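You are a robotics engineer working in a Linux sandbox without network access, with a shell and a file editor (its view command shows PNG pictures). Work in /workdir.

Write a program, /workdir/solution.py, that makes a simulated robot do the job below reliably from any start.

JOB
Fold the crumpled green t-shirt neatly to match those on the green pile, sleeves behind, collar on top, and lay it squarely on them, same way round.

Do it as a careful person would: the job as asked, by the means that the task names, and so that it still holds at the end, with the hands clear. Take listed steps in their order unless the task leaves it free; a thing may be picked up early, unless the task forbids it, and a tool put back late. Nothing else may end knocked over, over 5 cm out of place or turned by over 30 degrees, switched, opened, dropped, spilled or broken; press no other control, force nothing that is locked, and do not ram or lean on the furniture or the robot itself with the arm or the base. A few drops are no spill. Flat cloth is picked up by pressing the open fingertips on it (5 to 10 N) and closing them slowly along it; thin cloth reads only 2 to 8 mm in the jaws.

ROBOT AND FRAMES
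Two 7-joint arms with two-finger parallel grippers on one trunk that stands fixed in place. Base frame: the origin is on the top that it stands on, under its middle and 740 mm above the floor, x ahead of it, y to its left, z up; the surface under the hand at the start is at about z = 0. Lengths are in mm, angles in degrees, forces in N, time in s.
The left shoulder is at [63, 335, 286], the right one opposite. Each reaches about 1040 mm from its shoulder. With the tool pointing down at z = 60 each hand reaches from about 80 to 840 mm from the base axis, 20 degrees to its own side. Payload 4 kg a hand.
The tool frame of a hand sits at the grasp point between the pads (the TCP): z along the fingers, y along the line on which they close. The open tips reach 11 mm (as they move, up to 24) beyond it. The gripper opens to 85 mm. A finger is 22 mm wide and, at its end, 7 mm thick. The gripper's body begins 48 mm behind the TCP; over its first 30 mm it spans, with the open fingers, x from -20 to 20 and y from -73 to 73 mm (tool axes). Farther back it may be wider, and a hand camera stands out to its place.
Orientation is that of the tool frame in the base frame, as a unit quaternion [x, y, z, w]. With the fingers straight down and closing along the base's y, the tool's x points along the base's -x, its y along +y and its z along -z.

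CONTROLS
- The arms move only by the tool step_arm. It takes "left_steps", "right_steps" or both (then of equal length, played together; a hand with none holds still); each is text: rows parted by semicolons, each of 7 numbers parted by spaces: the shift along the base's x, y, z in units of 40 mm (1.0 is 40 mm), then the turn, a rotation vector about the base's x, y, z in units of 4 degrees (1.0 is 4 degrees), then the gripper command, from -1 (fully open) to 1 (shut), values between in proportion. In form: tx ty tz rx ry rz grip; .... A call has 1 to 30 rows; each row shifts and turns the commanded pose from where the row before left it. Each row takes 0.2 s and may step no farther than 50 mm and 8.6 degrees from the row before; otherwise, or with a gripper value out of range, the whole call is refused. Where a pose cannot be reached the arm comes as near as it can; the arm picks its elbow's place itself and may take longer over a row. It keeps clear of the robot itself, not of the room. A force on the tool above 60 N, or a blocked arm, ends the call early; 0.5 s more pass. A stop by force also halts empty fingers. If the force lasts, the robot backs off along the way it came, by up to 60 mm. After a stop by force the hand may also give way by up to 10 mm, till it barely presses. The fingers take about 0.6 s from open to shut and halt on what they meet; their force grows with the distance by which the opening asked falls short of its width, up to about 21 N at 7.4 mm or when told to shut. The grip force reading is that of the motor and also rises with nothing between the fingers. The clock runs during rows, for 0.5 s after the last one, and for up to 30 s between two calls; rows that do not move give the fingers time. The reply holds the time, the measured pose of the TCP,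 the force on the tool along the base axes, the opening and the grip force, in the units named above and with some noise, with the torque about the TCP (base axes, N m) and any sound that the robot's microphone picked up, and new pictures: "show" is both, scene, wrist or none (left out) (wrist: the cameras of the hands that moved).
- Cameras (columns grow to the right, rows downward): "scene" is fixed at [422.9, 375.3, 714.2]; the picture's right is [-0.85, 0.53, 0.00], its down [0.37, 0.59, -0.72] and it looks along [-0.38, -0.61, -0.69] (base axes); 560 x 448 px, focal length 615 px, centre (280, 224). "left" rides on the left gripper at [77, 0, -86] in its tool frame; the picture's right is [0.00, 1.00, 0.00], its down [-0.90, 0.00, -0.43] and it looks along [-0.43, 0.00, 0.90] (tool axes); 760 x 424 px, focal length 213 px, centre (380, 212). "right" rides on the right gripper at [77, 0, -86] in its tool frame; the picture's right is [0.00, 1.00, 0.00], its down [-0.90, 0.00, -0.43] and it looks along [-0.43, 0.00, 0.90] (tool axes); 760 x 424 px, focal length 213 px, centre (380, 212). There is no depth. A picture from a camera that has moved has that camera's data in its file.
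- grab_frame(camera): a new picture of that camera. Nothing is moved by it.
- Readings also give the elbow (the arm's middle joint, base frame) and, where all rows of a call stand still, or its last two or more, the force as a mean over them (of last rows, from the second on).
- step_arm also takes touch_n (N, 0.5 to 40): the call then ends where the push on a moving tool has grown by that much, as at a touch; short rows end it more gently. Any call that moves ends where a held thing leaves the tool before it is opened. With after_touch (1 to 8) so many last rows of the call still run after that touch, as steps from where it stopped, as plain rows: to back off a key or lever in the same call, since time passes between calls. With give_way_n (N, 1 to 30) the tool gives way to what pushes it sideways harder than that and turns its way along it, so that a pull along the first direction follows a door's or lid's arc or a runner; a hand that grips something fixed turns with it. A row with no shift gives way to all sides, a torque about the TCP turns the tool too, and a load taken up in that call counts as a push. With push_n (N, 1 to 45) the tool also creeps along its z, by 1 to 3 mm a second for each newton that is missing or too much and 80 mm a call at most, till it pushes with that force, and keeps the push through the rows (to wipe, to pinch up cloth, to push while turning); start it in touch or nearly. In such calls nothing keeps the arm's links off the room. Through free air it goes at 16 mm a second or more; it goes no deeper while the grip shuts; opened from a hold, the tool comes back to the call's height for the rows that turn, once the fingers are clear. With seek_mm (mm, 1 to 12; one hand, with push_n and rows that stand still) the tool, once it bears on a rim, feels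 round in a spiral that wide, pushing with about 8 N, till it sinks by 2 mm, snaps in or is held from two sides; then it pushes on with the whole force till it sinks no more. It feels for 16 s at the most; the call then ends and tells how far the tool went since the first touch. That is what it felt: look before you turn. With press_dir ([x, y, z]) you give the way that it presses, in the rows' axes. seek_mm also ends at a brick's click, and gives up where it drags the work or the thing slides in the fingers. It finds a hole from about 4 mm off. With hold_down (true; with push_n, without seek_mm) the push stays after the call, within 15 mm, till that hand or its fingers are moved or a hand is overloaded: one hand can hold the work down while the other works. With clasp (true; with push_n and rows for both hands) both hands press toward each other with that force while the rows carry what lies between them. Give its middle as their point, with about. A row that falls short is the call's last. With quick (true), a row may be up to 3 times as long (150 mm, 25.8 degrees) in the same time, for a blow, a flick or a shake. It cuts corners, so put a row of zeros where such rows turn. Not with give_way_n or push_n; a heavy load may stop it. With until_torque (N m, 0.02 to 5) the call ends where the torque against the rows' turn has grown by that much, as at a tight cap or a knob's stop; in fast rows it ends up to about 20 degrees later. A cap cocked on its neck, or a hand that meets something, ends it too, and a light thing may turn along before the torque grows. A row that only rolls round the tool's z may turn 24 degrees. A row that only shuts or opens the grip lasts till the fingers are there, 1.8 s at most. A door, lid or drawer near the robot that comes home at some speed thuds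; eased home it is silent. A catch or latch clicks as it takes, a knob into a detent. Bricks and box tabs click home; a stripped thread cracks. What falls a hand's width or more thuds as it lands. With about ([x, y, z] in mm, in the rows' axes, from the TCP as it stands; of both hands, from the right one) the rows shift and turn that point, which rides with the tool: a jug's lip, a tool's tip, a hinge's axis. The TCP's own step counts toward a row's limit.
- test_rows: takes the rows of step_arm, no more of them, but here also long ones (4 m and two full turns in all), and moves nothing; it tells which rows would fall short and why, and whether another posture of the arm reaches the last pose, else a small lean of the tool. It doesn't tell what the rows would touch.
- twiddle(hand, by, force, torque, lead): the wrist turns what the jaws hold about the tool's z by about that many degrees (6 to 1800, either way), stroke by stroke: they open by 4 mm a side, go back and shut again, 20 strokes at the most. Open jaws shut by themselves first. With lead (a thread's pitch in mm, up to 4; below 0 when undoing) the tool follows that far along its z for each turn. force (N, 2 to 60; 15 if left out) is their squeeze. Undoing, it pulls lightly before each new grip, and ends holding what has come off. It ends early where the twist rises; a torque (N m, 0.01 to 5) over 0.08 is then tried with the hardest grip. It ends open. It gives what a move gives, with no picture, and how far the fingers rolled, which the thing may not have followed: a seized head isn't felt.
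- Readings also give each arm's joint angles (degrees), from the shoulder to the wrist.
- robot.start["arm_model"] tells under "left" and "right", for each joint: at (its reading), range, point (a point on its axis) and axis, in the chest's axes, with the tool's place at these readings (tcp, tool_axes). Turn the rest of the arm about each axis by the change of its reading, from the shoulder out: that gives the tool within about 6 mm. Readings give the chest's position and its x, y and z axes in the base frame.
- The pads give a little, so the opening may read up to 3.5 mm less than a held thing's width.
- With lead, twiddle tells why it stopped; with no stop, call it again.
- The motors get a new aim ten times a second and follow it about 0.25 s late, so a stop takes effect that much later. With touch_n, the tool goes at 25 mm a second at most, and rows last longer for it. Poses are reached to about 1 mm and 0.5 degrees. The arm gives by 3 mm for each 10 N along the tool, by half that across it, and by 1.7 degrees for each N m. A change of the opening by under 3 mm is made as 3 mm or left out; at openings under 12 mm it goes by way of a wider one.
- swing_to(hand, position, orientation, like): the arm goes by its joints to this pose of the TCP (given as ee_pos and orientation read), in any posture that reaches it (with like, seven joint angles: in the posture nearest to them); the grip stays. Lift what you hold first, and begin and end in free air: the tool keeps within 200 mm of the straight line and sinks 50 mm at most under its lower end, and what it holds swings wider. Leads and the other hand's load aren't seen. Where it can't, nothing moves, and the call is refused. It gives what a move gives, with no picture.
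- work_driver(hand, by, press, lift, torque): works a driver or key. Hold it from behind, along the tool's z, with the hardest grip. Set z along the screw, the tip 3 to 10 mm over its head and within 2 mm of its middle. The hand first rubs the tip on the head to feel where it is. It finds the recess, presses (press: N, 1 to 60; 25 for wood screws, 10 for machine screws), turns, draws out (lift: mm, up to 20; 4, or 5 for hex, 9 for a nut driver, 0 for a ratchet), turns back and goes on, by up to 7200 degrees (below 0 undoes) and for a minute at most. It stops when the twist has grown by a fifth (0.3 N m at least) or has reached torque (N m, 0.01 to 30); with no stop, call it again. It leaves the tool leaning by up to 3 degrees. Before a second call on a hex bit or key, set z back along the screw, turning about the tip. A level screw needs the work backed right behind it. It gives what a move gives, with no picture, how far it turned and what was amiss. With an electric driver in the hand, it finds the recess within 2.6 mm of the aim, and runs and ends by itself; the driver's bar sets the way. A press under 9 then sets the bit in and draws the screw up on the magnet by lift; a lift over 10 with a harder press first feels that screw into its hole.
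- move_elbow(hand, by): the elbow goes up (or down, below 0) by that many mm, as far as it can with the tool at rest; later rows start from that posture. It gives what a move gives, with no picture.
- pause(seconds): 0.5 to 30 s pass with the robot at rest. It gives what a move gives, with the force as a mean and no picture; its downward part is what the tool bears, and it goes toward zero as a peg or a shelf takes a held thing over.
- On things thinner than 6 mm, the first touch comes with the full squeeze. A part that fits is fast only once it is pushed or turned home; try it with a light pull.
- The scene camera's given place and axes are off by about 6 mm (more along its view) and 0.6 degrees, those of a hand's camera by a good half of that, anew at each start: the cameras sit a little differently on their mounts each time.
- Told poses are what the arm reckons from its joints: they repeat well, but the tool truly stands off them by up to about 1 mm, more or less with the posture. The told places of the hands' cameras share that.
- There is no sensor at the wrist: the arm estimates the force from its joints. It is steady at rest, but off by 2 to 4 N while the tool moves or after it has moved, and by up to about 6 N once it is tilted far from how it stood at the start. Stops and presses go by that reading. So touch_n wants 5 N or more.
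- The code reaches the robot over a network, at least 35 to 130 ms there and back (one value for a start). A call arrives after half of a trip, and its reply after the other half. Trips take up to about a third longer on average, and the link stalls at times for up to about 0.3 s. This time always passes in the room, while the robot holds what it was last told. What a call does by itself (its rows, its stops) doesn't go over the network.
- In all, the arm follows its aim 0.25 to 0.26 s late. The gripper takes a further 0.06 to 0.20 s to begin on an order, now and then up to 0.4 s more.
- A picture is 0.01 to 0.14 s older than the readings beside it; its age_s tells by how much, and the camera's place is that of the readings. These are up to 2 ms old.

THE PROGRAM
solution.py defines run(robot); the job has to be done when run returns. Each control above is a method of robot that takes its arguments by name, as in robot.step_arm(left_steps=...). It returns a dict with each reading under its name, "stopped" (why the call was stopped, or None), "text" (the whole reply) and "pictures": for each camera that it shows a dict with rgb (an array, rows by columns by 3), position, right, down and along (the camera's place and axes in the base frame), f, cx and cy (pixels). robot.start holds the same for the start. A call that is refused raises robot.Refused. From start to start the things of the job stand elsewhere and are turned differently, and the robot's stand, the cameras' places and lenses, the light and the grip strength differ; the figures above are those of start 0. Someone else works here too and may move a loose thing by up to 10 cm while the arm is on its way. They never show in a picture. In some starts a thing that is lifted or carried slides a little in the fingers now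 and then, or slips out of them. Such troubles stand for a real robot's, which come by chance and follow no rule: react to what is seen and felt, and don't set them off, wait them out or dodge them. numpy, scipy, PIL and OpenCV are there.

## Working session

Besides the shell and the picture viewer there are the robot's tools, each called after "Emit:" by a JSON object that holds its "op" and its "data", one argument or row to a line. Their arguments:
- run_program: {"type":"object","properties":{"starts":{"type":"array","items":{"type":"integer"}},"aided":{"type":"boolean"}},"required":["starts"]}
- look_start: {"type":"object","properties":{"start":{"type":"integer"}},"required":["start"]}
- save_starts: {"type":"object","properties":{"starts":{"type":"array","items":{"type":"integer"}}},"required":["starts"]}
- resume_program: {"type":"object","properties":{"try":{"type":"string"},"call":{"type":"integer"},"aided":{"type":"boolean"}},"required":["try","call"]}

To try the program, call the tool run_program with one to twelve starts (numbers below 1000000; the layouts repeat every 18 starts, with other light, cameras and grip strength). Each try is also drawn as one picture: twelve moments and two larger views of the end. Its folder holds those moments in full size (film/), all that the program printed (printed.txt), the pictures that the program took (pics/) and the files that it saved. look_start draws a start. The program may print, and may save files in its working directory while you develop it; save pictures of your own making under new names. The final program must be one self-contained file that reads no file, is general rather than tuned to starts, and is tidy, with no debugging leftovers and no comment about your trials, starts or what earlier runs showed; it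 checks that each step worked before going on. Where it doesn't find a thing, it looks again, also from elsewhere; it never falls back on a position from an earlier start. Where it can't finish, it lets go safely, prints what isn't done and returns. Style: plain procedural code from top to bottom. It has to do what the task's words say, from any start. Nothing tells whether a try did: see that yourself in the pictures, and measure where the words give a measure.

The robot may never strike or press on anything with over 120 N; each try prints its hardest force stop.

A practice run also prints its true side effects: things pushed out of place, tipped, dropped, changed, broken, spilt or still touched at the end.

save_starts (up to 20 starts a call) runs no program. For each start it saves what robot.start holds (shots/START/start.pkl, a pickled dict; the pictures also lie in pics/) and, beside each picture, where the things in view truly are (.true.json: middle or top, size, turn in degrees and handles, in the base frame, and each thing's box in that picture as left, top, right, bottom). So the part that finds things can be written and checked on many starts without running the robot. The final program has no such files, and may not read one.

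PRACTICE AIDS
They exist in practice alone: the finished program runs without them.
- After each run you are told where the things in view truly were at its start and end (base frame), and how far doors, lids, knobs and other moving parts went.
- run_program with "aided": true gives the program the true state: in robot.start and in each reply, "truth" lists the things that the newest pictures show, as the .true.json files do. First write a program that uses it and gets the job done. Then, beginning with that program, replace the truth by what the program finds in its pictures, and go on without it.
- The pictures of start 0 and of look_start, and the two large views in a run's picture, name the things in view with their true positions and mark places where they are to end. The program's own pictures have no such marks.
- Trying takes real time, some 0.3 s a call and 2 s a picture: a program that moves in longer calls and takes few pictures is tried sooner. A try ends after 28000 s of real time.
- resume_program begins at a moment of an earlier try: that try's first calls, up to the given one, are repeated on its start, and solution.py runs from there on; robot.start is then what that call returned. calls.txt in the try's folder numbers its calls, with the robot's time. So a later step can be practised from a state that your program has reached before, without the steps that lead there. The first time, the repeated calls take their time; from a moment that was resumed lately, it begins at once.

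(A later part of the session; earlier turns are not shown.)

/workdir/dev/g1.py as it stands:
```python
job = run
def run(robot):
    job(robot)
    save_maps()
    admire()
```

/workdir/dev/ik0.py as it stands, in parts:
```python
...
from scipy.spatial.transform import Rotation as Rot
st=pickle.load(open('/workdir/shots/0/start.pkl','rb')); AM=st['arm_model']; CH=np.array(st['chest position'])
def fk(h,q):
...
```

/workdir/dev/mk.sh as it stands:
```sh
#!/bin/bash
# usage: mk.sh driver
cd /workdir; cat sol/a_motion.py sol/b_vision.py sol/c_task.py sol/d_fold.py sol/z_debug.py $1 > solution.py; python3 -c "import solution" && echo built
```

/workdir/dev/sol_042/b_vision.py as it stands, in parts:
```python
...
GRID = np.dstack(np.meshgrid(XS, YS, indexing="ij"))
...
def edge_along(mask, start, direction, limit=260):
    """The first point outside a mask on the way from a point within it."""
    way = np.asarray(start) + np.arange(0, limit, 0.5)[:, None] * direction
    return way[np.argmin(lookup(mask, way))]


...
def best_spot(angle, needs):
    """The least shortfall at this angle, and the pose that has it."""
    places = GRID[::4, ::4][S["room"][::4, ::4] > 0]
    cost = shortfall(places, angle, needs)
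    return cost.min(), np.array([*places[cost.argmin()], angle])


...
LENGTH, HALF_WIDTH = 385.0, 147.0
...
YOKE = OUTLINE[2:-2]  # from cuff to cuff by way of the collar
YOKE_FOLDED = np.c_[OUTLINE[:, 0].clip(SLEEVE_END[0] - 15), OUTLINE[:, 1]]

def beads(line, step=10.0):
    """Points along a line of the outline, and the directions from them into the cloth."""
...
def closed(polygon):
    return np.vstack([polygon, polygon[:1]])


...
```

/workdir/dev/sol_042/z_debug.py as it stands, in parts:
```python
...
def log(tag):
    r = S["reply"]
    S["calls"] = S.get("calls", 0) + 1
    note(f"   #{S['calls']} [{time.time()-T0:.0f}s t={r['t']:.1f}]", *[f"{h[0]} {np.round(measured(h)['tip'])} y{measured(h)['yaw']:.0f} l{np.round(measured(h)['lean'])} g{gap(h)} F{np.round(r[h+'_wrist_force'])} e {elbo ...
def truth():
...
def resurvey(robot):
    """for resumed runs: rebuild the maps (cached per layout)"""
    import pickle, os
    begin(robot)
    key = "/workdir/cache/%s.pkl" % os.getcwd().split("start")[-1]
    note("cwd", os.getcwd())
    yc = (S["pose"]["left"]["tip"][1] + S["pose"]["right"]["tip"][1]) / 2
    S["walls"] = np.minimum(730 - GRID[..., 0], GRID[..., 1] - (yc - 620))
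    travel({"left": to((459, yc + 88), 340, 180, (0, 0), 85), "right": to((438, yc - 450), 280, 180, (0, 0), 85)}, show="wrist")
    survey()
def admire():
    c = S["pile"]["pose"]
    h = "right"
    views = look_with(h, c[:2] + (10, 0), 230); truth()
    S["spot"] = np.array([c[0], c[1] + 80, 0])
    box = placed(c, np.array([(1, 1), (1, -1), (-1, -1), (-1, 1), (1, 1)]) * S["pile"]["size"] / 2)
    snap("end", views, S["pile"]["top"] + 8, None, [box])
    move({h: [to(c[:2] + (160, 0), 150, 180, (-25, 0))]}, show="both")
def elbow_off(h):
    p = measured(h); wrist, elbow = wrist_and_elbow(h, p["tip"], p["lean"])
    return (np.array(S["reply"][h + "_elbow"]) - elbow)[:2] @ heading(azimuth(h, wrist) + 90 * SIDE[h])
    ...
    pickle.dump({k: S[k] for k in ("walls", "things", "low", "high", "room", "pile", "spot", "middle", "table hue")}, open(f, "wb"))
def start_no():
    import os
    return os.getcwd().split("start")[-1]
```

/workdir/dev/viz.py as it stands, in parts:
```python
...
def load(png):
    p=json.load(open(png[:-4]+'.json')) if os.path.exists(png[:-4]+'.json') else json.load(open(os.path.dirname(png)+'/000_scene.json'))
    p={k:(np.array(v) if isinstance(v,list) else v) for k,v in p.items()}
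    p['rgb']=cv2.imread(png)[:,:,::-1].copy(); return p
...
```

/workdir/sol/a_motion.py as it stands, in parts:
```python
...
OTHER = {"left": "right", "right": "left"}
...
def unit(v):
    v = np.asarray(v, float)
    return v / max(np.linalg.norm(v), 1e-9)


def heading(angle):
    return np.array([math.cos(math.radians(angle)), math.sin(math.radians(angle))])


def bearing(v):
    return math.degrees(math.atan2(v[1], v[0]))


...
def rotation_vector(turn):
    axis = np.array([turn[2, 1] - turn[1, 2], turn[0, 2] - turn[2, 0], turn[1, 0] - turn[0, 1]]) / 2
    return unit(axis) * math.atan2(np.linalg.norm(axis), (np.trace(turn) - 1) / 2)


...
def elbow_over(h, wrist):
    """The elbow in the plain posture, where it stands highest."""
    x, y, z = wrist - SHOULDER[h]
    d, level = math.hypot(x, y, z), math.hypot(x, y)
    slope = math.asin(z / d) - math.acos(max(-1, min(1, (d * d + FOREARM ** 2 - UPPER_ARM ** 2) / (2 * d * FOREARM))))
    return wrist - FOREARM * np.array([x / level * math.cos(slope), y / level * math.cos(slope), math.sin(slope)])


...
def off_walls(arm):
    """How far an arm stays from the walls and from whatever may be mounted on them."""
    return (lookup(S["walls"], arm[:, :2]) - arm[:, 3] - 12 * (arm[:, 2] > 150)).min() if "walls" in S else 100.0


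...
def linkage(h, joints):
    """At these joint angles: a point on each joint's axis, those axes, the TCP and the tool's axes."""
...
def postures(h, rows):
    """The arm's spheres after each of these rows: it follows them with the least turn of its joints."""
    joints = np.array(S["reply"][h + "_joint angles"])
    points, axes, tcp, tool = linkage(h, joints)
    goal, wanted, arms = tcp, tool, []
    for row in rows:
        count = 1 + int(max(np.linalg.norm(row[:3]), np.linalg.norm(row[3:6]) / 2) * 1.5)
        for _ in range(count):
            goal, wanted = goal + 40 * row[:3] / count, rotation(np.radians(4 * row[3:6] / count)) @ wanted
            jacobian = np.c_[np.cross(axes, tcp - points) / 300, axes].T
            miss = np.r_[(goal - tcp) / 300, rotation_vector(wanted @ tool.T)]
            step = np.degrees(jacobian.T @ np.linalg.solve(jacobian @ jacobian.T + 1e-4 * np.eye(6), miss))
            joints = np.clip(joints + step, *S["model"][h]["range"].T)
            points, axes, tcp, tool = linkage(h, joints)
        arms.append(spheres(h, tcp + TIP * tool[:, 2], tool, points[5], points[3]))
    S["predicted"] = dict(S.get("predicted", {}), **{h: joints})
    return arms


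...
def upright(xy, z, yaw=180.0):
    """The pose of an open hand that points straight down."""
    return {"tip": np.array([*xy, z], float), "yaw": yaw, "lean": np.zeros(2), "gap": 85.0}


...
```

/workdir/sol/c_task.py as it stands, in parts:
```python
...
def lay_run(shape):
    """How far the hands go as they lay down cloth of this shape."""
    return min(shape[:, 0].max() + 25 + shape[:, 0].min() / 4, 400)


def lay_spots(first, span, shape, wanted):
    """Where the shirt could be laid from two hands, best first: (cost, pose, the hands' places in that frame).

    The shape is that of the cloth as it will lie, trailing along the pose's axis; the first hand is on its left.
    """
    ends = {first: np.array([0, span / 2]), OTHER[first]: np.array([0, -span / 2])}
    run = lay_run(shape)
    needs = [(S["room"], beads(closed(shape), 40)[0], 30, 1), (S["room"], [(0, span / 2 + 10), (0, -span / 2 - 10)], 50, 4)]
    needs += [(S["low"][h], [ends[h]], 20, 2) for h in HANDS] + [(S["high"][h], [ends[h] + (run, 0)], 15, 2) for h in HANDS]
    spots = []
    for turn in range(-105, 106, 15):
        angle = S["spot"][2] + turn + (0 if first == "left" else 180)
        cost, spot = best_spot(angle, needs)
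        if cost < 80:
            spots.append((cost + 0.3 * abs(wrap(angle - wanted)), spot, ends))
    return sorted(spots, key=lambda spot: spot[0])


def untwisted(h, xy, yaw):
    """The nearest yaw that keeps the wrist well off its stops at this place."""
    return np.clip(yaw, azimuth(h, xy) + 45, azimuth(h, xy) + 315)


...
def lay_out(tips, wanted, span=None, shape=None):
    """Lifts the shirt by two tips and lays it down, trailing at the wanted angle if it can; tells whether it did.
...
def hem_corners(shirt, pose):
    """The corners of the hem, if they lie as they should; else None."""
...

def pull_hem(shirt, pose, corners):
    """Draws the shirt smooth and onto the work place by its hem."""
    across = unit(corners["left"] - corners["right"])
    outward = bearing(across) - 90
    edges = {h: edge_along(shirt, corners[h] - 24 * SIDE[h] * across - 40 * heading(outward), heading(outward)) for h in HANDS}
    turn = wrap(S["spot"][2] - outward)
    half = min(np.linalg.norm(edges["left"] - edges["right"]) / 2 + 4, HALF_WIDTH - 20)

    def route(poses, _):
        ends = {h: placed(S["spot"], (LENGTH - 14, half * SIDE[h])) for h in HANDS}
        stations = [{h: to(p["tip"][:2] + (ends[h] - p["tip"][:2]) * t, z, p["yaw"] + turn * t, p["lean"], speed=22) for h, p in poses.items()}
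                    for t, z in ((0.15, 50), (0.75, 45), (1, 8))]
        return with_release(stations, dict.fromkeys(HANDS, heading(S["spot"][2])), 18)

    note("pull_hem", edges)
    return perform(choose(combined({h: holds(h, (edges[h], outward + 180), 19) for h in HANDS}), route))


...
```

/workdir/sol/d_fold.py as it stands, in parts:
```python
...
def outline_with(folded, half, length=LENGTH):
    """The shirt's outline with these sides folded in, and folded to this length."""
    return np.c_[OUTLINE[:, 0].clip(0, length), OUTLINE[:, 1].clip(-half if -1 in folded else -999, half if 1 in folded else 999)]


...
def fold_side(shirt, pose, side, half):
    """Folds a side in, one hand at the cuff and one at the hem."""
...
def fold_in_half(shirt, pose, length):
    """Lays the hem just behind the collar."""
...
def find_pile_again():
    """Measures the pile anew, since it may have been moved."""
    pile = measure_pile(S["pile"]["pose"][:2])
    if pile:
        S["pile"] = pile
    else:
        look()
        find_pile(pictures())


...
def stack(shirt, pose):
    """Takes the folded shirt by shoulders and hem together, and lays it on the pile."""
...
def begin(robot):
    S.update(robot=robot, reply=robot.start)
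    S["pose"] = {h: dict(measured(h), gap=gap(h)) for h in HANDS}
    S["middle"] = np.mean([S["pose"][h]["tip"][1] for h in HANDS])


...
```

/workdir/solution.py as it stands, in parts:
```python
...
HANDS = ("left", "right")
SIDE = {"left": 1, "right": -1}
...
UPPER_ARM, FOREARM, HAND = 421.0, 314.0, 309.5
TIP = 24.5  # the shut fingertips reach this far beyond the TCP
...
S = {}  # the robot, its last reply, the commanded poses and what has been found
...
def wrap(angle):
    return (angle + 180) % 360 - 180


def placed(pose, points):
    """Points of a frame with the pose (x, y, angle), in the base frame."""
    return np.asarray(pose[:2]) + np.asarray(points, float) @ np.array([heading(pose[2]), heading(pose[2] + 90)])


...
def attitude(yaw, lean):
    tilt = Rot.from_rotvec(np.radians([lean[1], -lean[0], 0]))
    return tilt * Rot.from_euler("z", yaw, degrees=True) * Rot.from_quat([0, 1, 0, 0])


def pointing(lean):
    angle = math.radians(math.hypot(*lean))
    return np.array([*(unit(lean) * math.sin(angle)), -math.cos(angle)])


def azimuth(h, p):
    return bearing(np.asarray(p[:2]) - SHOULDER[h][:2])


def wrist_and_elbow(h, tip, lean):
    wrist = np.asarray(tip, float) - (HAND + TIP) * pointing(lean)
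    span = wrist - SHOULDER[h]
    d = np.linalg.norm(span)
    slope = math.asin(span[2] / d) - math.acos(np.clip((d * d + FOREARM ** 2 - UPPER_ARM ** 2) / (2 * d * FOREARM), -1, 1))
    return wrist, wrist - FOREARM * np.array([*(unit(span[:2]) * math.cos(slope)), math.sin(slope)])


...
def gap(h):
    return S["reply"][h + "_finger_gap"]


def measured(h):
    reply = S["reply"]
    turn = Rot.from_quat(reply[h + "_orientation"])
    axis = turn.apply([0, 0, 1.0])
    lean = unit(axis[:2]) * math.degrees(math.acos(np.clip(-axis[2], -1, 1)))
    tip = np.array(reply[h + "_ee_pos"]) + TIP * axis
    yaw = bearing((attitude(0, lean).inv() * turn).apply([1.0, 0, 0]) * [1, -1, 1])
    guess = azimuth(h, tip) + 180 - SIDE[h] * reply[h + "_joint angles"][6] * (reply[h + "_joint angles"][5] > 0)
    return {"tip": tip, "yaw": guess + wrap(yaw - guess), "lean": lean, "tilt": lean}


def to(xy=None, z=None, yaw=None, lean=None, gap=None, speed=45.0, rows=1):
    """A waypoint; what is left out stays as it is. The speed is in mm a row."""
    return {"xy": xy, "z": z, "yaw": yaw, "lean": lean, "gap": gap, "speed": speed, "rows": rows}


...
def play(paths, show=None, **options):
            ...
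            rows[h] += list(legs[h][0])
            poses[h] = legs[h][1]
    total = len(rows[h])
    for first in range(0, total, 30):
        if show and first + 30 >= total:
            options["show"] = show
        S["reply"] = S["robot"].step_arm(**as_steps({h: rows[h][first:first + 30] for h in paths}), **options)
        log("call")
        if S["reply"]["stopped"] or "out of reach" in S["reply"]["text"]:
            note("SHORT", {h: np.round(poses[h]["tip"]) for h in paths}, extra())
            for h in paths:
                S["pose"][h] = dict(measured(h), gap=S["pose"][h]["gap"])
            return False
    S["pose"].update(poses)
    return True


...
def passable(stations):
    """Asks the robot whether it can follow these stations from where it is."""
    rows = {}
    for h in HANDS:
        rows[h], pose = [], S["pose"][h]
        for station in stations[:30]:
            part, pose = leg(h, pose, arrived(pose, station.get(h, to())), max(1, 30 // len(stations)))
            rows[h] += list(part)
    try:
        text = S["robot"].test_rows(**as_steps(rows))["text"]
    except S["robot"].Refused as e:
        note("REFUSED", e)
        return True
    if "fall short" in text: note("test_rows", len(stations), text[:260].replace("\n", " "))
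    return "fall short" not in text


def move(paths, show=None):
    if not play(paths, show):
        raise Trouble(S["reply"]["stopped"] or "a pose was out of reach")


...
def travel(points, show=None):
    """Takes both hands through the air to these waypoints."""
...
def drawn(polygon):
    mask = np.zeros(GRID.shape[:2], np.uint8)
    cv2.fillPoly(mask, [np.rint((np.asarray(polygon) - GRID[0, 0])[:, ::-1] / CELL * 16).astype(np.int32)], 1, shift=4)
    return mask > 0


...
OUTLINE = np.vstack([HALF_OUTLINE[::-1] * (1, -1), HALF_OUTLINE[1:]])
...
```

View /workdir/v/a1.png

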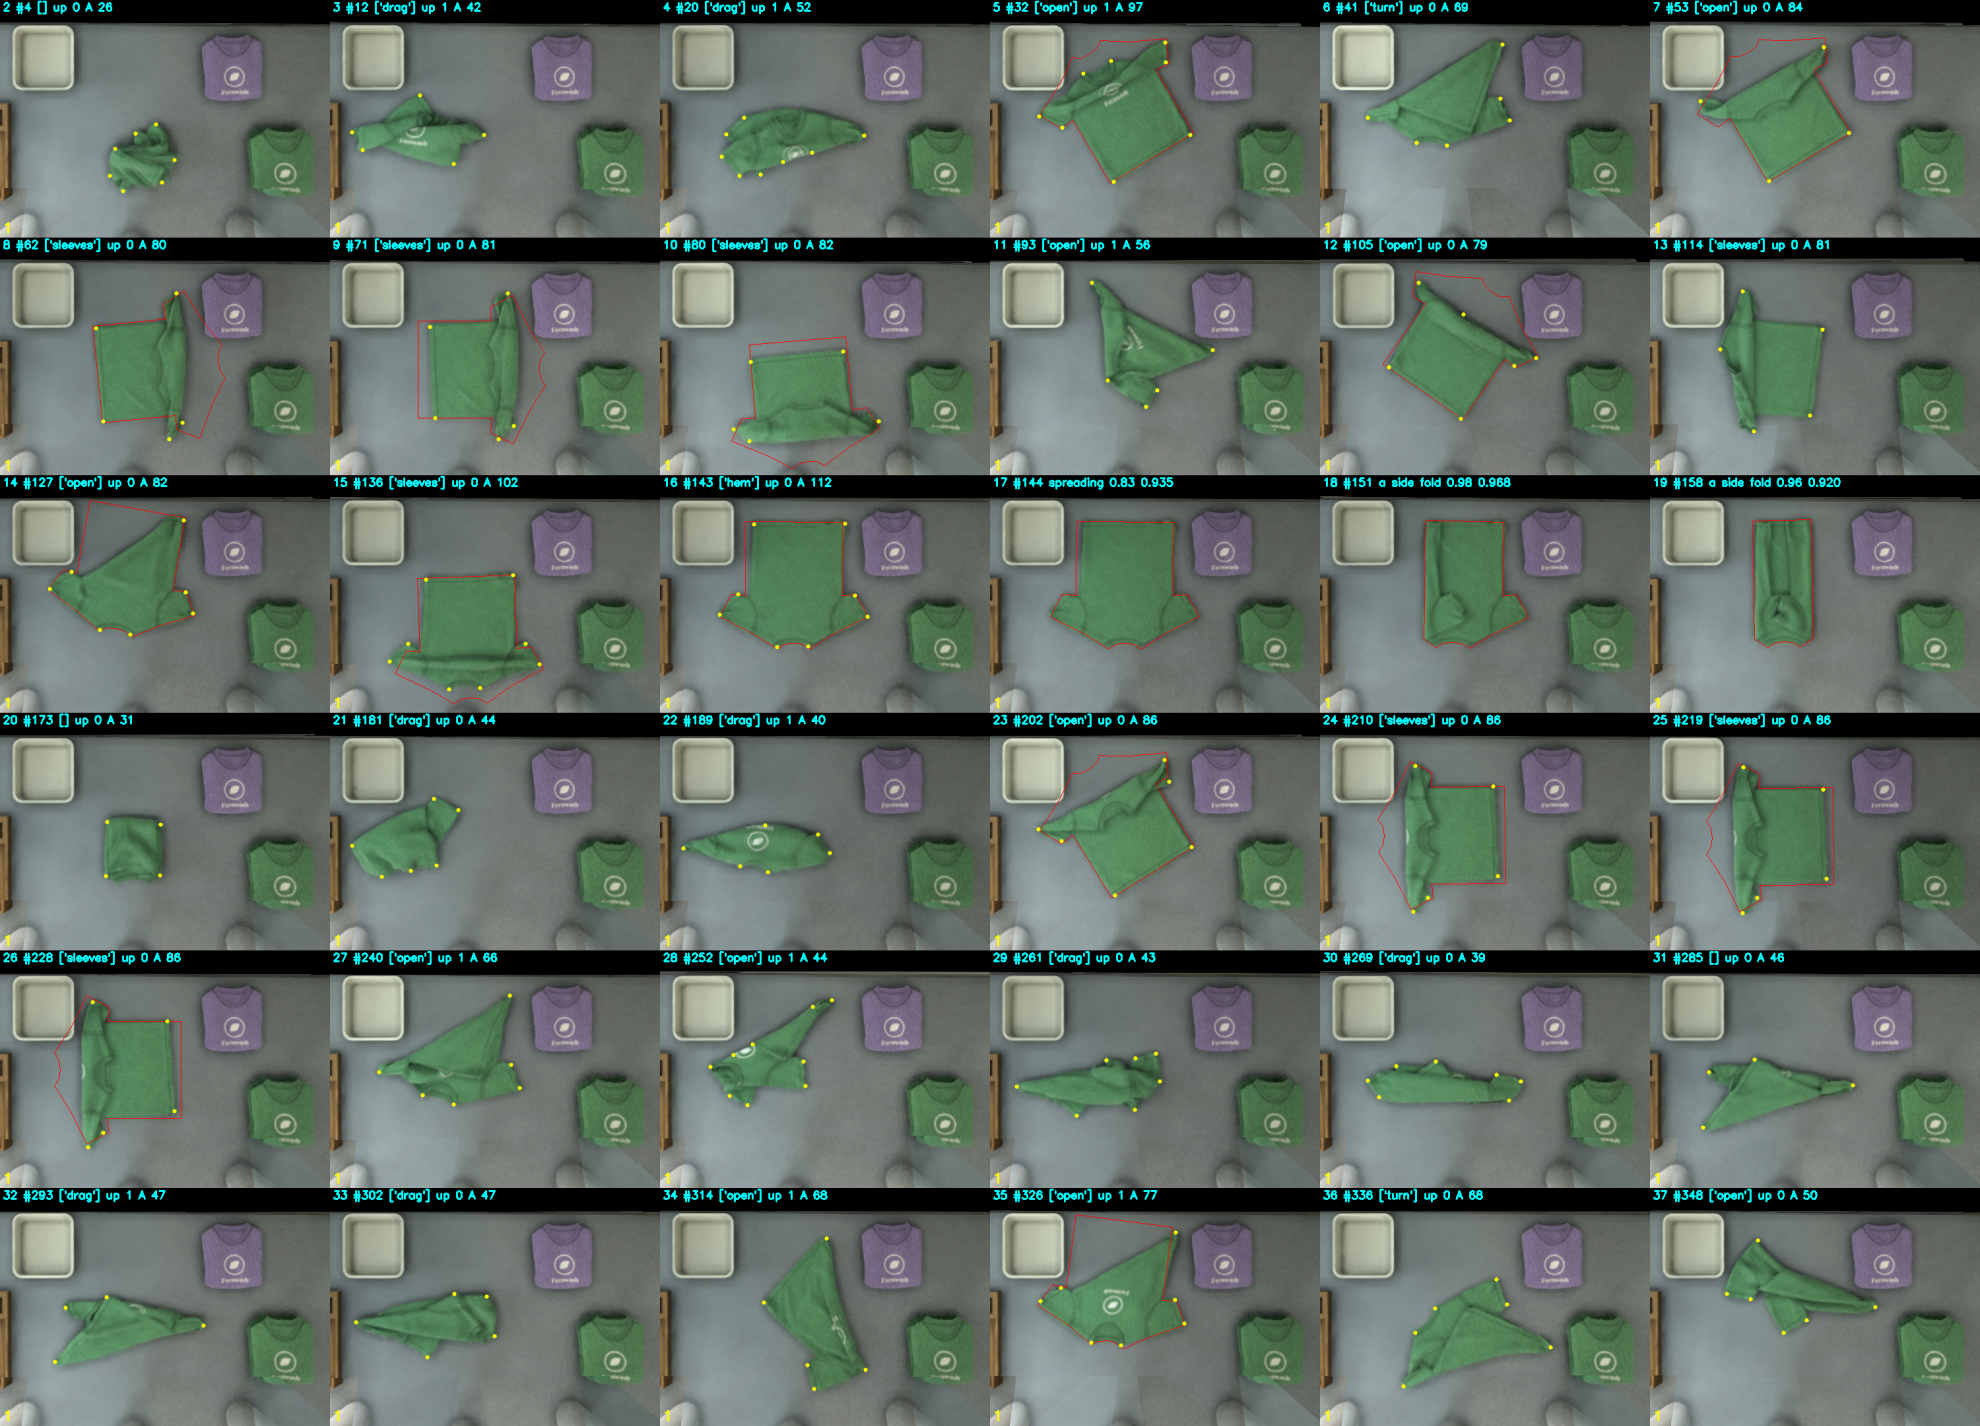

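View /workdir/v/a2.png

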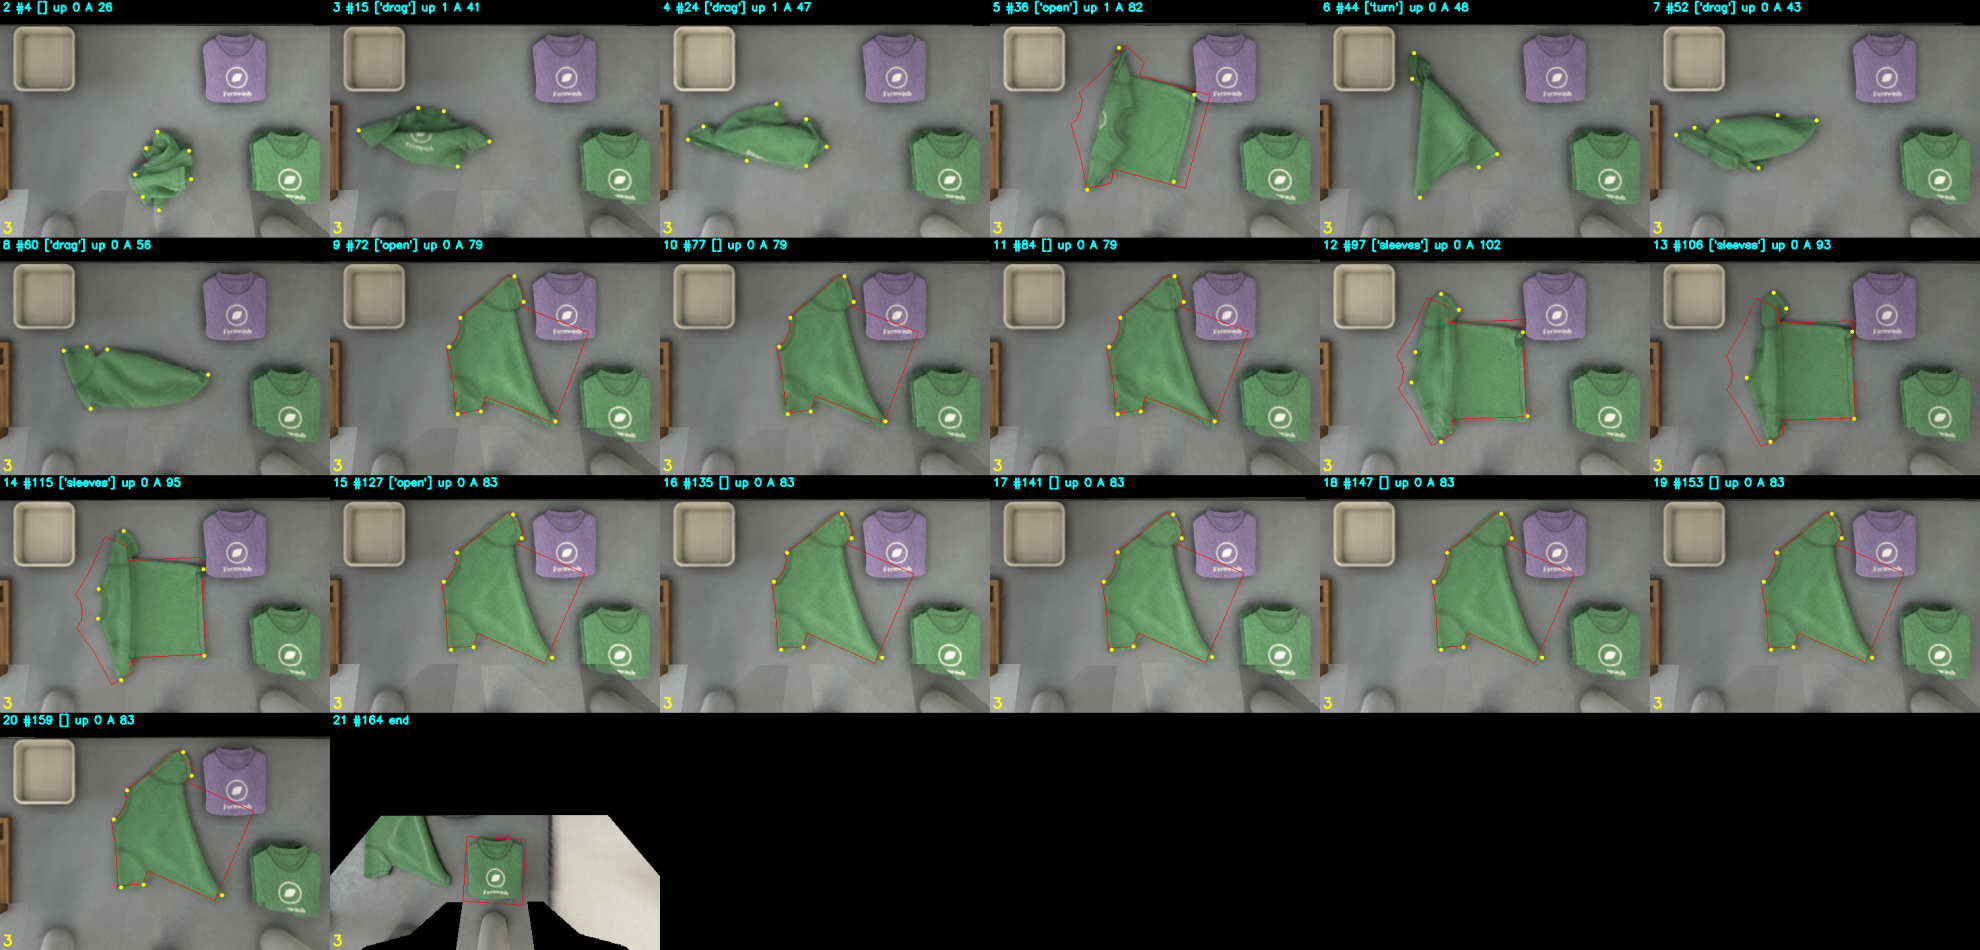

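```bash
cd /workdir; cat > dev/sub.py <<'EOF'
def sub(f, pairs):
    s = open(f).read()
    for a, b in pairs:
        assert s.count(a) == 1, (f, a, s.count(a))
        s = s.replace(a, b)
    open(f, "w").write(s)
def between(f, start, end, new):
    """replace from the line starting with `start` up to (not including) the one starting with `end`"""
    s = open(f).read()
    i = s.index(start); j = s.index(end, i + 1) if end else len(s)
    open(f, "w").write(s[:i] + new + s[j:])
EOF
python3 - <<'EOF'
import sys; sys.path.insert(0,'dev')
from sub import *
sub("sol/d_fold.py", [('''    S.update(robot=robot, reply=robot.start)
''','''    S.update(robot=robot, reply=robot.start, chest=np.array(robot.start["chest position"]))
    S["model"] = {h: {key: np.array(value, float) for key, value in robot.start["arm_model"][h].items()} for h in HANDS}
''')])
sub("sol/z_debug.py", [
('travel({"left": to((459, yc + 88), 340, 180, (0, 0), 85), "right": to((438, yc - 450), 280, 180, (0, 0), 85)}, show="wrist")','travel({"left": upright((459, yc + 88), 340), "right": upright((438, yc - 450), 280)}, show="wrist")'),
('move({h: [to(c[:2] + (160, 0), 150, 180, (-25, 0))]}, show="both")','move([{h: to(c[:2] + (160, 0), 150, 180, (-25, 0))}], show="both")'),
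('p = measured(h); wrist, elbow = wrist_and_elbow(h, p["tip"], p["lean"])','p = measured(h); wrist = p["tip"] - (HAND + TIP) * pointing(p["lean"]); elbow = elbow_over(h, wrist)'),
('''def start_no():''','''_begin = begin
def begin(robot):
    import pickle
    if "arm_model" not in robot.start:
        robot.start["arm_model"] = pickle.load(open("/workdir/shots/0/start.pkl", "rb"))["arm_model"]
    _begin(robot)
def start_no():'''),
])
EOF
cat > dev/fake.py <<'EOF'
"""offline stand-in: follows rows with the solution's own arm model"""
import sys,time,pickle; sys.path.insert(0,'/workdir')
import solution as M
from solution import *
np.set_printoptions(precision=0,suppress=True,linewidth=200)
M.note=lambda *a: print(*a)
M.log=lambda tag: None
M.snap=lambda *a,**k: None
START=pickle.load(open('/workdir/shots/0/start.pkl','rb'))
class Fake:
    class Refused(Exception): pass
    start=START
    def __init__(s): s.j={h:np.array(START[h+"_joint angles"]) for h in HANDS}; s.g={h:85. for h in HANDS}; s.rows=0; s.wall=999
    def reply(s,text=""):
        r={"stopped":None,"text":text,"pictures":START["pictures"]}
        for h in HANDS:
            p,a,t,R=linkage(h,s.j[h]); r[h+"_ee_pos"]=t; r[h+"_orientation"]=Rot.from_matrix(R).as_quat(); r[h+"_joint angles"]=list(s.j[h]); r[h+"_finger_gap"]=max(s.g[h],2.5); r[h+"_elbow"]=p[3]
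        return r
    def sim(s,kw,commit):
        short=False
        for h in HANDS:
            if h+"_steps" in kw:
                rows=np.array([[float(x) for x in r.split()] for r in kw[h+"_steps"].split(";")])
                t0=linkage(h,s.j[h])[2]
                arms=postures(h,rows); j=S["predicted"][h]
                miss=np.linalg.norm(linkage(h,j)[2]-t0-40*rows[:,:3].sum(0))
                if miss>6: short=True
                if commit:
                    s.j[h]=j; s.g[h]=42.5*(1-rows[-1,6]); s.wall=min(s.wall,min(off_walls(a) for a in arms))
        if commit: s.rows+=len(rows)
        return short
    def step_arm(s,**kw):
        keep=dict(S.get("predicted",{})); r=s.reply("out of reach" if s.sim(kw,True) else ""); S["predicted"]=keep; return r
    def test_rows(s,**kw): return {"text":"fall short" if s.sim(kw,False) else ""}
    def swing_to(s,hand,position,orientation,like):
        from scipy.optimize import least_squares
        R=Rot.from_quat(orientation).as_matrix()
        def f(q):
            p,a,t,T=linkage(hand,q); return np.r_[(t-position),300*rotation_vector(R@T.T),0.02*(q-like)]
        s.j[hand]=least_squares(f,np.array(like,float)).x; return s.reply()
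def put(rb,poses):
    for h,p in poses.items():
        toward=azimuth(h,p["tip"]); A=attitude(p["yaw"],p["lean"])
        S["reply"]=rb.swing_to(h,p["tip"]-TIP*A[:,2],Rot.from_matrix(A).as_quat(),np.array([-SIDE[h]*toward,15,0,80,0,85,SIDE[h]*wrap(toward+180-p["yaw"])]))
        S["pose"][h]=dict(measured(h),gap=85.)
def setup(maps):
    S.clear(); rb=Fake(); M.begin(rb); S.update(pickle.load(open(maps,'rb'))); rest(rb); return rb
def rest(rb):
    c=placed(S["spot"],(195,0)); put(rb,{h:upright(c+(0,150*SIDE[h]),400) for h in HANDS}); rb.rows=0; rb.wall=999
EOF
cat > dev/t7.py <<'EOF'
from fake import *
rb=setup('/workdir/cache/0.pkl'); print(S["spot"], S["pile"]["pose"], {h:S["pose"][h] for h in HANDS})
pose=S["spot"].copy(); shirt=drawn(placed(pose,OUTLINE))
t=time.time()
for name,f in (("+",lambda:fold_side(drawn(placed(pose,OUTLINE)),pose,1,88)),("-",lambda:fold_side(drawn(placed(pose,OUTLINE)),pose,-1,88)),("B",lambda:fold_in_half(drawn(placed(pose,outline_with([1,-1],88))),pose,197)),("T",lambda:stack(drawn(placed(pose,outline_with([1,-1],88,197))),pose))):
    rest(rb); t=time.time(); print(name,end="")
    try: f()
    except Trouble as e: print(e)
    print("   ",round(time.time()-t,1),"s rows",rb.rows,"wall",round(rb.wall))
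EOF
dev/mk.sh dev/g1.py; cd dev; python3 t7.py
```

```text
built
[228. -60.   0.] [ 284. -486. -178.] {'left': {'tip': array([423.,  90., 400.]), 'yaw': np.float64(180.00000994490824), 'lean': array([ 0., -0.]), 'tilt': array([ 0., -0.]), 'gap': 85.0}, 'right': {'tip': array([ 423., -210.,  400.]), 'yaw': np.float64(179.99998968512315), 'lean': array([0., 0.]), 'tilt': array([0., 0.]), 'gap': 85.0}}
+   chosen 48 -41 41 [(0, array([-0., -2.])), (360, array([-0., -2.]))]
    0.4 s rows 69 wall 55
-   chosen 18 -33 34 [(180, array([6., 2.])), (0, array([11.,  2.]))]
    0.3 s rows 70 wall 63
B   chosen 12 -29 31 [(270, array([ -3., -10.])), (90, array([-2., 10.]))]
    0.2 s rows 59 wall 13
T   chosen 56 -11 16 [(90, array([  5., -10.])), (105, array([ 2., 11.]))]
    0.9 s rows 90 wall 16
```

```bash
cd /workdir; cat dev/t4.py dev/viz.py; ls runs/042_start1/pics | head -12; ls runs/042_start1/pics | wc -l; sed -n 1,12p runs/042_start1/calls.txt
```

```text
import sys; sys.path.insert(0,'dev')
from viz import *
for f in ('a_motion','b_vision','c_task'): exec(open(f'sol/{f}.py').read())
note=lambda *a: print([x[0] for x in a[2]] if len(a)==3 and isinstance(a[2],list) else a[:2],end=' | ')
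import time
ims=[]
for r in sys.argv[1:]:
    fs=sorted(glob.glob(f'runs/{r}/pics/*_left.png'))
    S['table hue']={h:table_hue(load(fs[1].replace('left',h))) for h in HANDS}
    for f in [f for f in fs[3:] if os.path.exists(f.replace('left','right'))]:
        views=[(h,load(f.replace('left',h))) for h in HANDS]
        g,_=green_map(views,4); c=(views[0][1]['position']+views[1][1]['position'])[:2]/2
        P=patches(g,6000)
        if not P: continue
        m=min(P,key=lambda p: abs(GRID[p].mean(0)[1]-c[1]))
        t=time.time(); pose=find_shirt(m); tips=tips_of(m); print(f[5:],pose is not None,round(time.time()-t,1))
        im=np.zeros(GRID.shape[:2]+(3,),np.uint8); im[m]=(0,140,0)
        px=lambda P: np.rint((np.asarray(P)-GRID[0,0])[...,::-1]/CELL).astype(np.int32)
        if pose is not None: cv2.polylines(im,[px(placed(pose,OUTLINE))],True,(0,0,255))
        for p,a,b in tips:
            cv2.line(im,tuple(map(int,px(p))),tuple(map(int,px(p+30*heading(a)))),(0,255,255) if b<.05 else (255,0,255),2)
        j=int((c[1]-YS[0])/2); ims.append(im[20:330,j-190:j+190][::-1,::-1].copy())
sheet(ims,7,'v/a.png',1600)
import sys, json, glob, os, pickle, numpy as np, cv2
def load(png):
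    p=json.load(open(png[:-4]+'.json')) if os.path.exists(png[:-4]+'.json') else json.load(open(os.path.dirname(png)+'/000_scene.json'))
    p={k:(np.array(v) if isinstance(v,list) else v) for k,v in p.items()}
    p['rgb']=cv2.imread(png)[:,:,::-1].copy(); return p
def ortho(p,z=0,x0=-20,x1=760,y0=-750,y1=650,res=1.0):
    X,Y=np.meshgrid(np.arange(x1,x0,-res),np.arange(y1,y0,-res),indexing='ij')
    d=np.dstack([X,Y,np.full_like(X,z)])-p['position']
    w=d@p['along']; w=np.where(w>1,w,1e-3)
    u=p['cx']+p['f']*(d@p['right'])/w; v=p['cy']+p['f']*(d@p['down'])/w
    im=cv2.remap(p['rgb'],u.astype(np.float32)-.5,v.astype(np.float32)-.5,cv2.INTER_CUBIC)
    im=im[:,:,::-1].copy()
    for x in range(int(np.ceil(x0/100))*100,int(x1),100):
        r=int((x1-x)/res); cv2.putText(im,str(x),(0,r),0,.4,(0,255,255))
        for y in range(int(np.ceil(y0/100))*100,int(y1),100):
            c=int((y1-y)/res); cv2.drawMarker(im,(c,r),(0,255,255),cv2.MARKER_CROSS,5)
    for y in range(int(np.ceil(y0/100))*100,int(y1),100):
        cv2.putText(im,str(y),(int((y1-y)/res),12),0,.4,(0,255,255))
    return im
def sheet(ims,cols,out,w=None):
    H=max(i.shape[0] for i in ims);W=max(i.shape[1] for i in ims)
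    ims=[cv2.copyMakeBorder(i,0,H-i.shape[0],0,W-i.shape[1],0) for i in ims]
    while len(ims)%cols: ims.append(np.zeros_like(ims[0]))
    M=np.vstack([np.hstack(ims[i:i+cols]) for i in range(0,len(ims),cols)])
    if w and M.shape[1]>w: M=cv2.resize(M,None,fx=w/M.shape[1],fy=w/M.shape[1],interpolation=cv2.INTER_AREA)
    cv2.imwrite(out,M)
if __name__=='__main__':
    run=sys.argv[1]; cols=int(sys.argv[2]); ims=[]
    for a in sys.argv[3:]:
        o=a.startswith('o')
        for f in sorted(glob.glob(f'{run}/pics/{a[1:] if o else a}.png')):
            im=ortho(load(f),x0=40,x1=720,y0=-520,y1=380,res=1.25) if o else cv2.imread(f)
            cv2.putText(im,os.path.basename(f),(40,30),0,.6,(0,0,255),2); ims.append(im)
    sheet(ims,cols,'v/a.png',1600)
000_left.json
000_left.png
000_right.json
000_right.png
000_scene.json
000_scene.png
001_left.json
001_left.png
001_right.json
001_right.png
002_left.json
002_left.png
434
1 5.0 s step_arm
2 8.4 s step_arm
3 9.6 s step_arm
4 13.9 s step_arm
5 16.2 s test_rows
6 19.2 s step_arm
7 21.0 s step_arm
8 22.9 s step_arm
9 25.5 s step_arm
10 32.2 s step_arm
11 35.2 s step_arm
12 37.4 s step_arm
```

```bash
cd /workdir; python3 - <<'EOF'
import sys; sys.path.insert(0,'dev')
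from sub import *
sub("sol/a_motion.py", [("12 * (arm[:, 2] > 150)", "18 * (arm[:, 2] > 150)")])
sub("sol/b_vision.py", [("YOKE_FOLDED = ", "SKIRT = np.array([(235, HALF_WIDTH), (LENGTH, HALF_WIDTH), (LENGTH, -HALF_WIDTH), (235, -HALF_WIDTH)])  # the hem and the sides by it\nYOKE_FOLDED = ")])
between("sol/c_task.py", "def lay_spots(", "def untwisted(", '''def lay_spots(first, span, shape, wanted):
    """Where the shirt could be laid from two hands, best first: (cost, pose, the hands' places in that frame).

    The shape is that of the cloth as it will lie, trailing along the pose's axis; the first hand is on its left.
    """
    ends = {first: np.array([0, span / 2]), OTHER[first]: np.array([0, -span / 2])}
    hem = list(ends.values()) if span < 2 * HALF_WIDTH else shape[[0, -1]]
    near = -np.linalg.norm(GRID - placed(S["spot"], (LENGTH / 2, 0)), axis=2)
    needs = [(S["room"], beads(closed(shape), 40)[0], 30, 1), (S["room"], [(0, span / 2 + 10), (0, -span / 2 - 10), *hem], 50, 6),
             (near, [((shape[:, 0].min() + shape[:, 0].max()) / 2, 0)], 0, 0.03)]
    needs += [(S["low"][h], [ends[h]], 20, 2) for h in HANDS] + [(S["high"][h], [ends[h] + (lay_run(shape), 0)], 15, 2) for h in HANDS]
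    spots = []
    for turn in range(-105, 106, 15):
        angle = S["spot"][2] + turn + (0 if first == "left" else 180)
        off = abs(wrap(angle - wanted))
        cost, spot = best_spot(angle, needs + [(S["low"][h], hem, 20, 0.5) for h in HANDS if off > 50])
        if cost < 80:
            spots.append((cost + 0.4 * off, spot, ends))
    return sorted(spots, key=lambda spot: spot[0])


''')
between("sol/c_task.py", "def pull_hem(", "def pull_hem(", "") if False else None
sub("sol/c_task.py", [('def pull_hem(shirt, pose, corners):', '''def hem_edges(shirt, corners):
    """The points of the hem just within its corners, each with the bearing into the cloth."""
    across = unit(corners["left"] - corners["right"])
    outward = bearing(across) - 90
    return [(edge_along(shirt, corners[h] - 24 * SIDE[h] * across - 40 * heading(outward), heading(outward)), outward + 180) for h in HANDS]


def lay_by_hem(shirt, corners, face_up):
    """Hangs the shirt from its hem and lays it face down, turned toward the work pose as far as the arms allow."""
    tips = hem_edges(shirt, corners)
    span = min(np.linalg.norm(tips[0][0] - tips[1][0]) + 8, 2 * HALF_WIDTH - 40)
    return lay_out(tips if face_up else tips[::-1], S["spot"][2] + 180, span, (LENGTH - 18, 0) - OUTLINE)


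def pull_hem(shirt, pose, corners):''')])
EOF
cat > dev/t7.py <<'EOF'
from fake import *
for maps in sys.argv[1:]:
  rb=setup(maps); print(maps, S["spot"], S["pile"]["pose"])
  c=placed(S["spot"],(LENGTH/2,0))
  for th,up in ((0,0),(180,1),(0,1),(180,0),(90,0),(90,1),(-90,0),(-90,1)):
    pose=np.array([*placed((*c,th),(-LENGTH/2,0)),th]); shirt=drawn(placed(pose,OUTLINE))
    rest(rb); t=time.time(); print("==",th,"up",up)
    try: print(lay_by_hem(shirt,hem_corners(shirt,pose),up))
    except Trouble as e: print(e)
    print("   ",round(time.time()-t,1),"s rows",rb.rows,"wall",round(rb.wall))
EOF
dev/mk.sh dev/g1.py; cd dev; python3 t7.py ../cache/0.pkl 2>&1 | cut -c1-170
```

```text
built
../cache/0.pkl [228. -60.   0.] [ 284. -486. -178.]
== 0 up 0
   chosen 4 -24 25 [(90, array([-2.,  0.])), (90, array([-2.,  0.]))]
   no plan 0 4
   lay_out right [596. -60. 180.] 3 False
   no plan 0 4
   lay_out right [580. -52. 195.] 13 False
   no plan 0 4
   lay_out right [572. -68. 165.] 13 False
   no plan 0 4
   lay_out right [532. -20. 210.] 24 False
   no plan 0 4
   lay_out right [556. -84. 150.] 25 False
   no plan 0 4
   lay_out right [508.  84. 225.] 28 False
   chosen 2 -16 17 [(90, array([-2.,  0.])), (270, array([-2.,  0.]))]
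   lay_out right [492. 108. 240.] 31 True
lay_out right [492. 108. 240.] 31 span 254 254 [2.5, 2.5]
True
    1.0 s rows 88 wall 7
== 180 up 1
   chosen 4 -44 82 [(90, array([2., 0.])), (90, array([ 2., -6.]))]
   no plan 0 4
   lay_out right [596. -60. 180.] 3 False
   no plan 0 4
   lay_out right [580. -52. 195.] 13 False
   no plan 0 4
   lay_out right [572. -68. 165.] 13 False
   no plan 0 4
   lay_out right [532. -20. 210.] 24 False
   no plan 0 4
   lay_out right [556. -84. 150.] 25 False
   no plan 0 4
   lay_out right [508.  84. 225.] 28 False
   no plan 0 4
   lay_out right [492. 108. 240.] 31 False
   no plan 0 4
   lay_out right [ 508. -140.  135.] 33 False
   no plan 0 4
   lay_out right [460. 108. 255.] 34 False
   no plan 0 4
   lay_out right [ 452. -204.  120.] 35 False
   no plan 0 4
   lay_out right [ 412. -204.  105.] 42 False
   no plan 0 4
   lay_out right [ 380. -196.   90.] 47 False
   no plan 0 4
   lay_out right [380.  84. 270.] 48 False
   no plan 0 4
   lay_out right [308.  92. 285.] 54 False
   no plan 0 4
   lay_out right [ 316. -172.   75.] 57 False
False
    0.4 s rows 0 wall 999
== 0 up 1
   chosen 4 -24 25 [(90, array([-2.,  0.])), (90, array([-2.,  0.]))]
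   no plan 0 4
   lay_out left [ 460.  108. -105.] 34 False
   no plan 0 4
   lay_out left [ 412. -212.  105.] 41 False
   no plan 0 4
   lay_out left [ 380. -196.   90.] 46 False
   no plan 0 4
   lay_out left [380.  84. -90.] 48 False
   chosen 2 -24 25 [(90, array([-2.,  0.])), (90, array([-2.,  0.]))]
   lay_out left [308. 100. -60.] 53 True
lay_out left [308. 100. -60.] 53 span 254 254 [2.5, 2.5]
True
    1.0 s rows 83 wall 7
== 180 up 0
   chosen 4 -44 82 [(90, array([2., 0.])), (90, array([ 2., -6.]))]
   no plan 0 4
   lay_out left [ 460.  108. -105.] 34 False
   no plan 0 4
   lay_out left [ 412. -212.  105.] 41 False
   no plan 0 4
   lay_out left [ 380. -196.   90.] 46 False
   no plan 0 4
   lay_out left [380.  84. -90.] 48 False
   no plan 0 4
   lay_out left [308. 100. -60.] 53 False
   no plan 0 4
   lay_out left [308.  92. -75.] 54 False
   no plan 0 4
   lay_out left [ 284. -204.   60.] 57 False
   no plan 0 4
   lay_out left [ 316. -172.   75.] 57 False
   no plan 0 4
   lay_out left [ 260. -188.   45.] 61 False
   no plan 0 4
   lay_out left [260.  68. -45.] 61 False
   no plan 0 4
   lay_out left [ 220. -148.   30.] 71 False
   no plan 0 4
   lay_out left [220.  28. -30.] 71 False
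   no plan 0 4
   lay_out left [212. -92.  15.] 74 False
   no plan 0 4
   lay_out left [212. -20. -15.] 76 False
   no plan 0 4
   lay_out left [196. -44.   0.] 84 False
False
    0.4 s rows 0 wall 999
== 90 up 0
   no plan 0 0
   no plan 0 0
False
    0.0 s rows 0 wall 999
== 90 up 1
   no plan 0 0
   no plan 0 0
False
    0.0 s rows 0 wall 999
== -90 up 0
   no plan 0 0
   no plan 0 0
False
    0.0 s rows 0 wall 999
== -90 up 1
   no plan 0 0
   no plan 0 0
False
    0.0 s rows 0 wall 999
```

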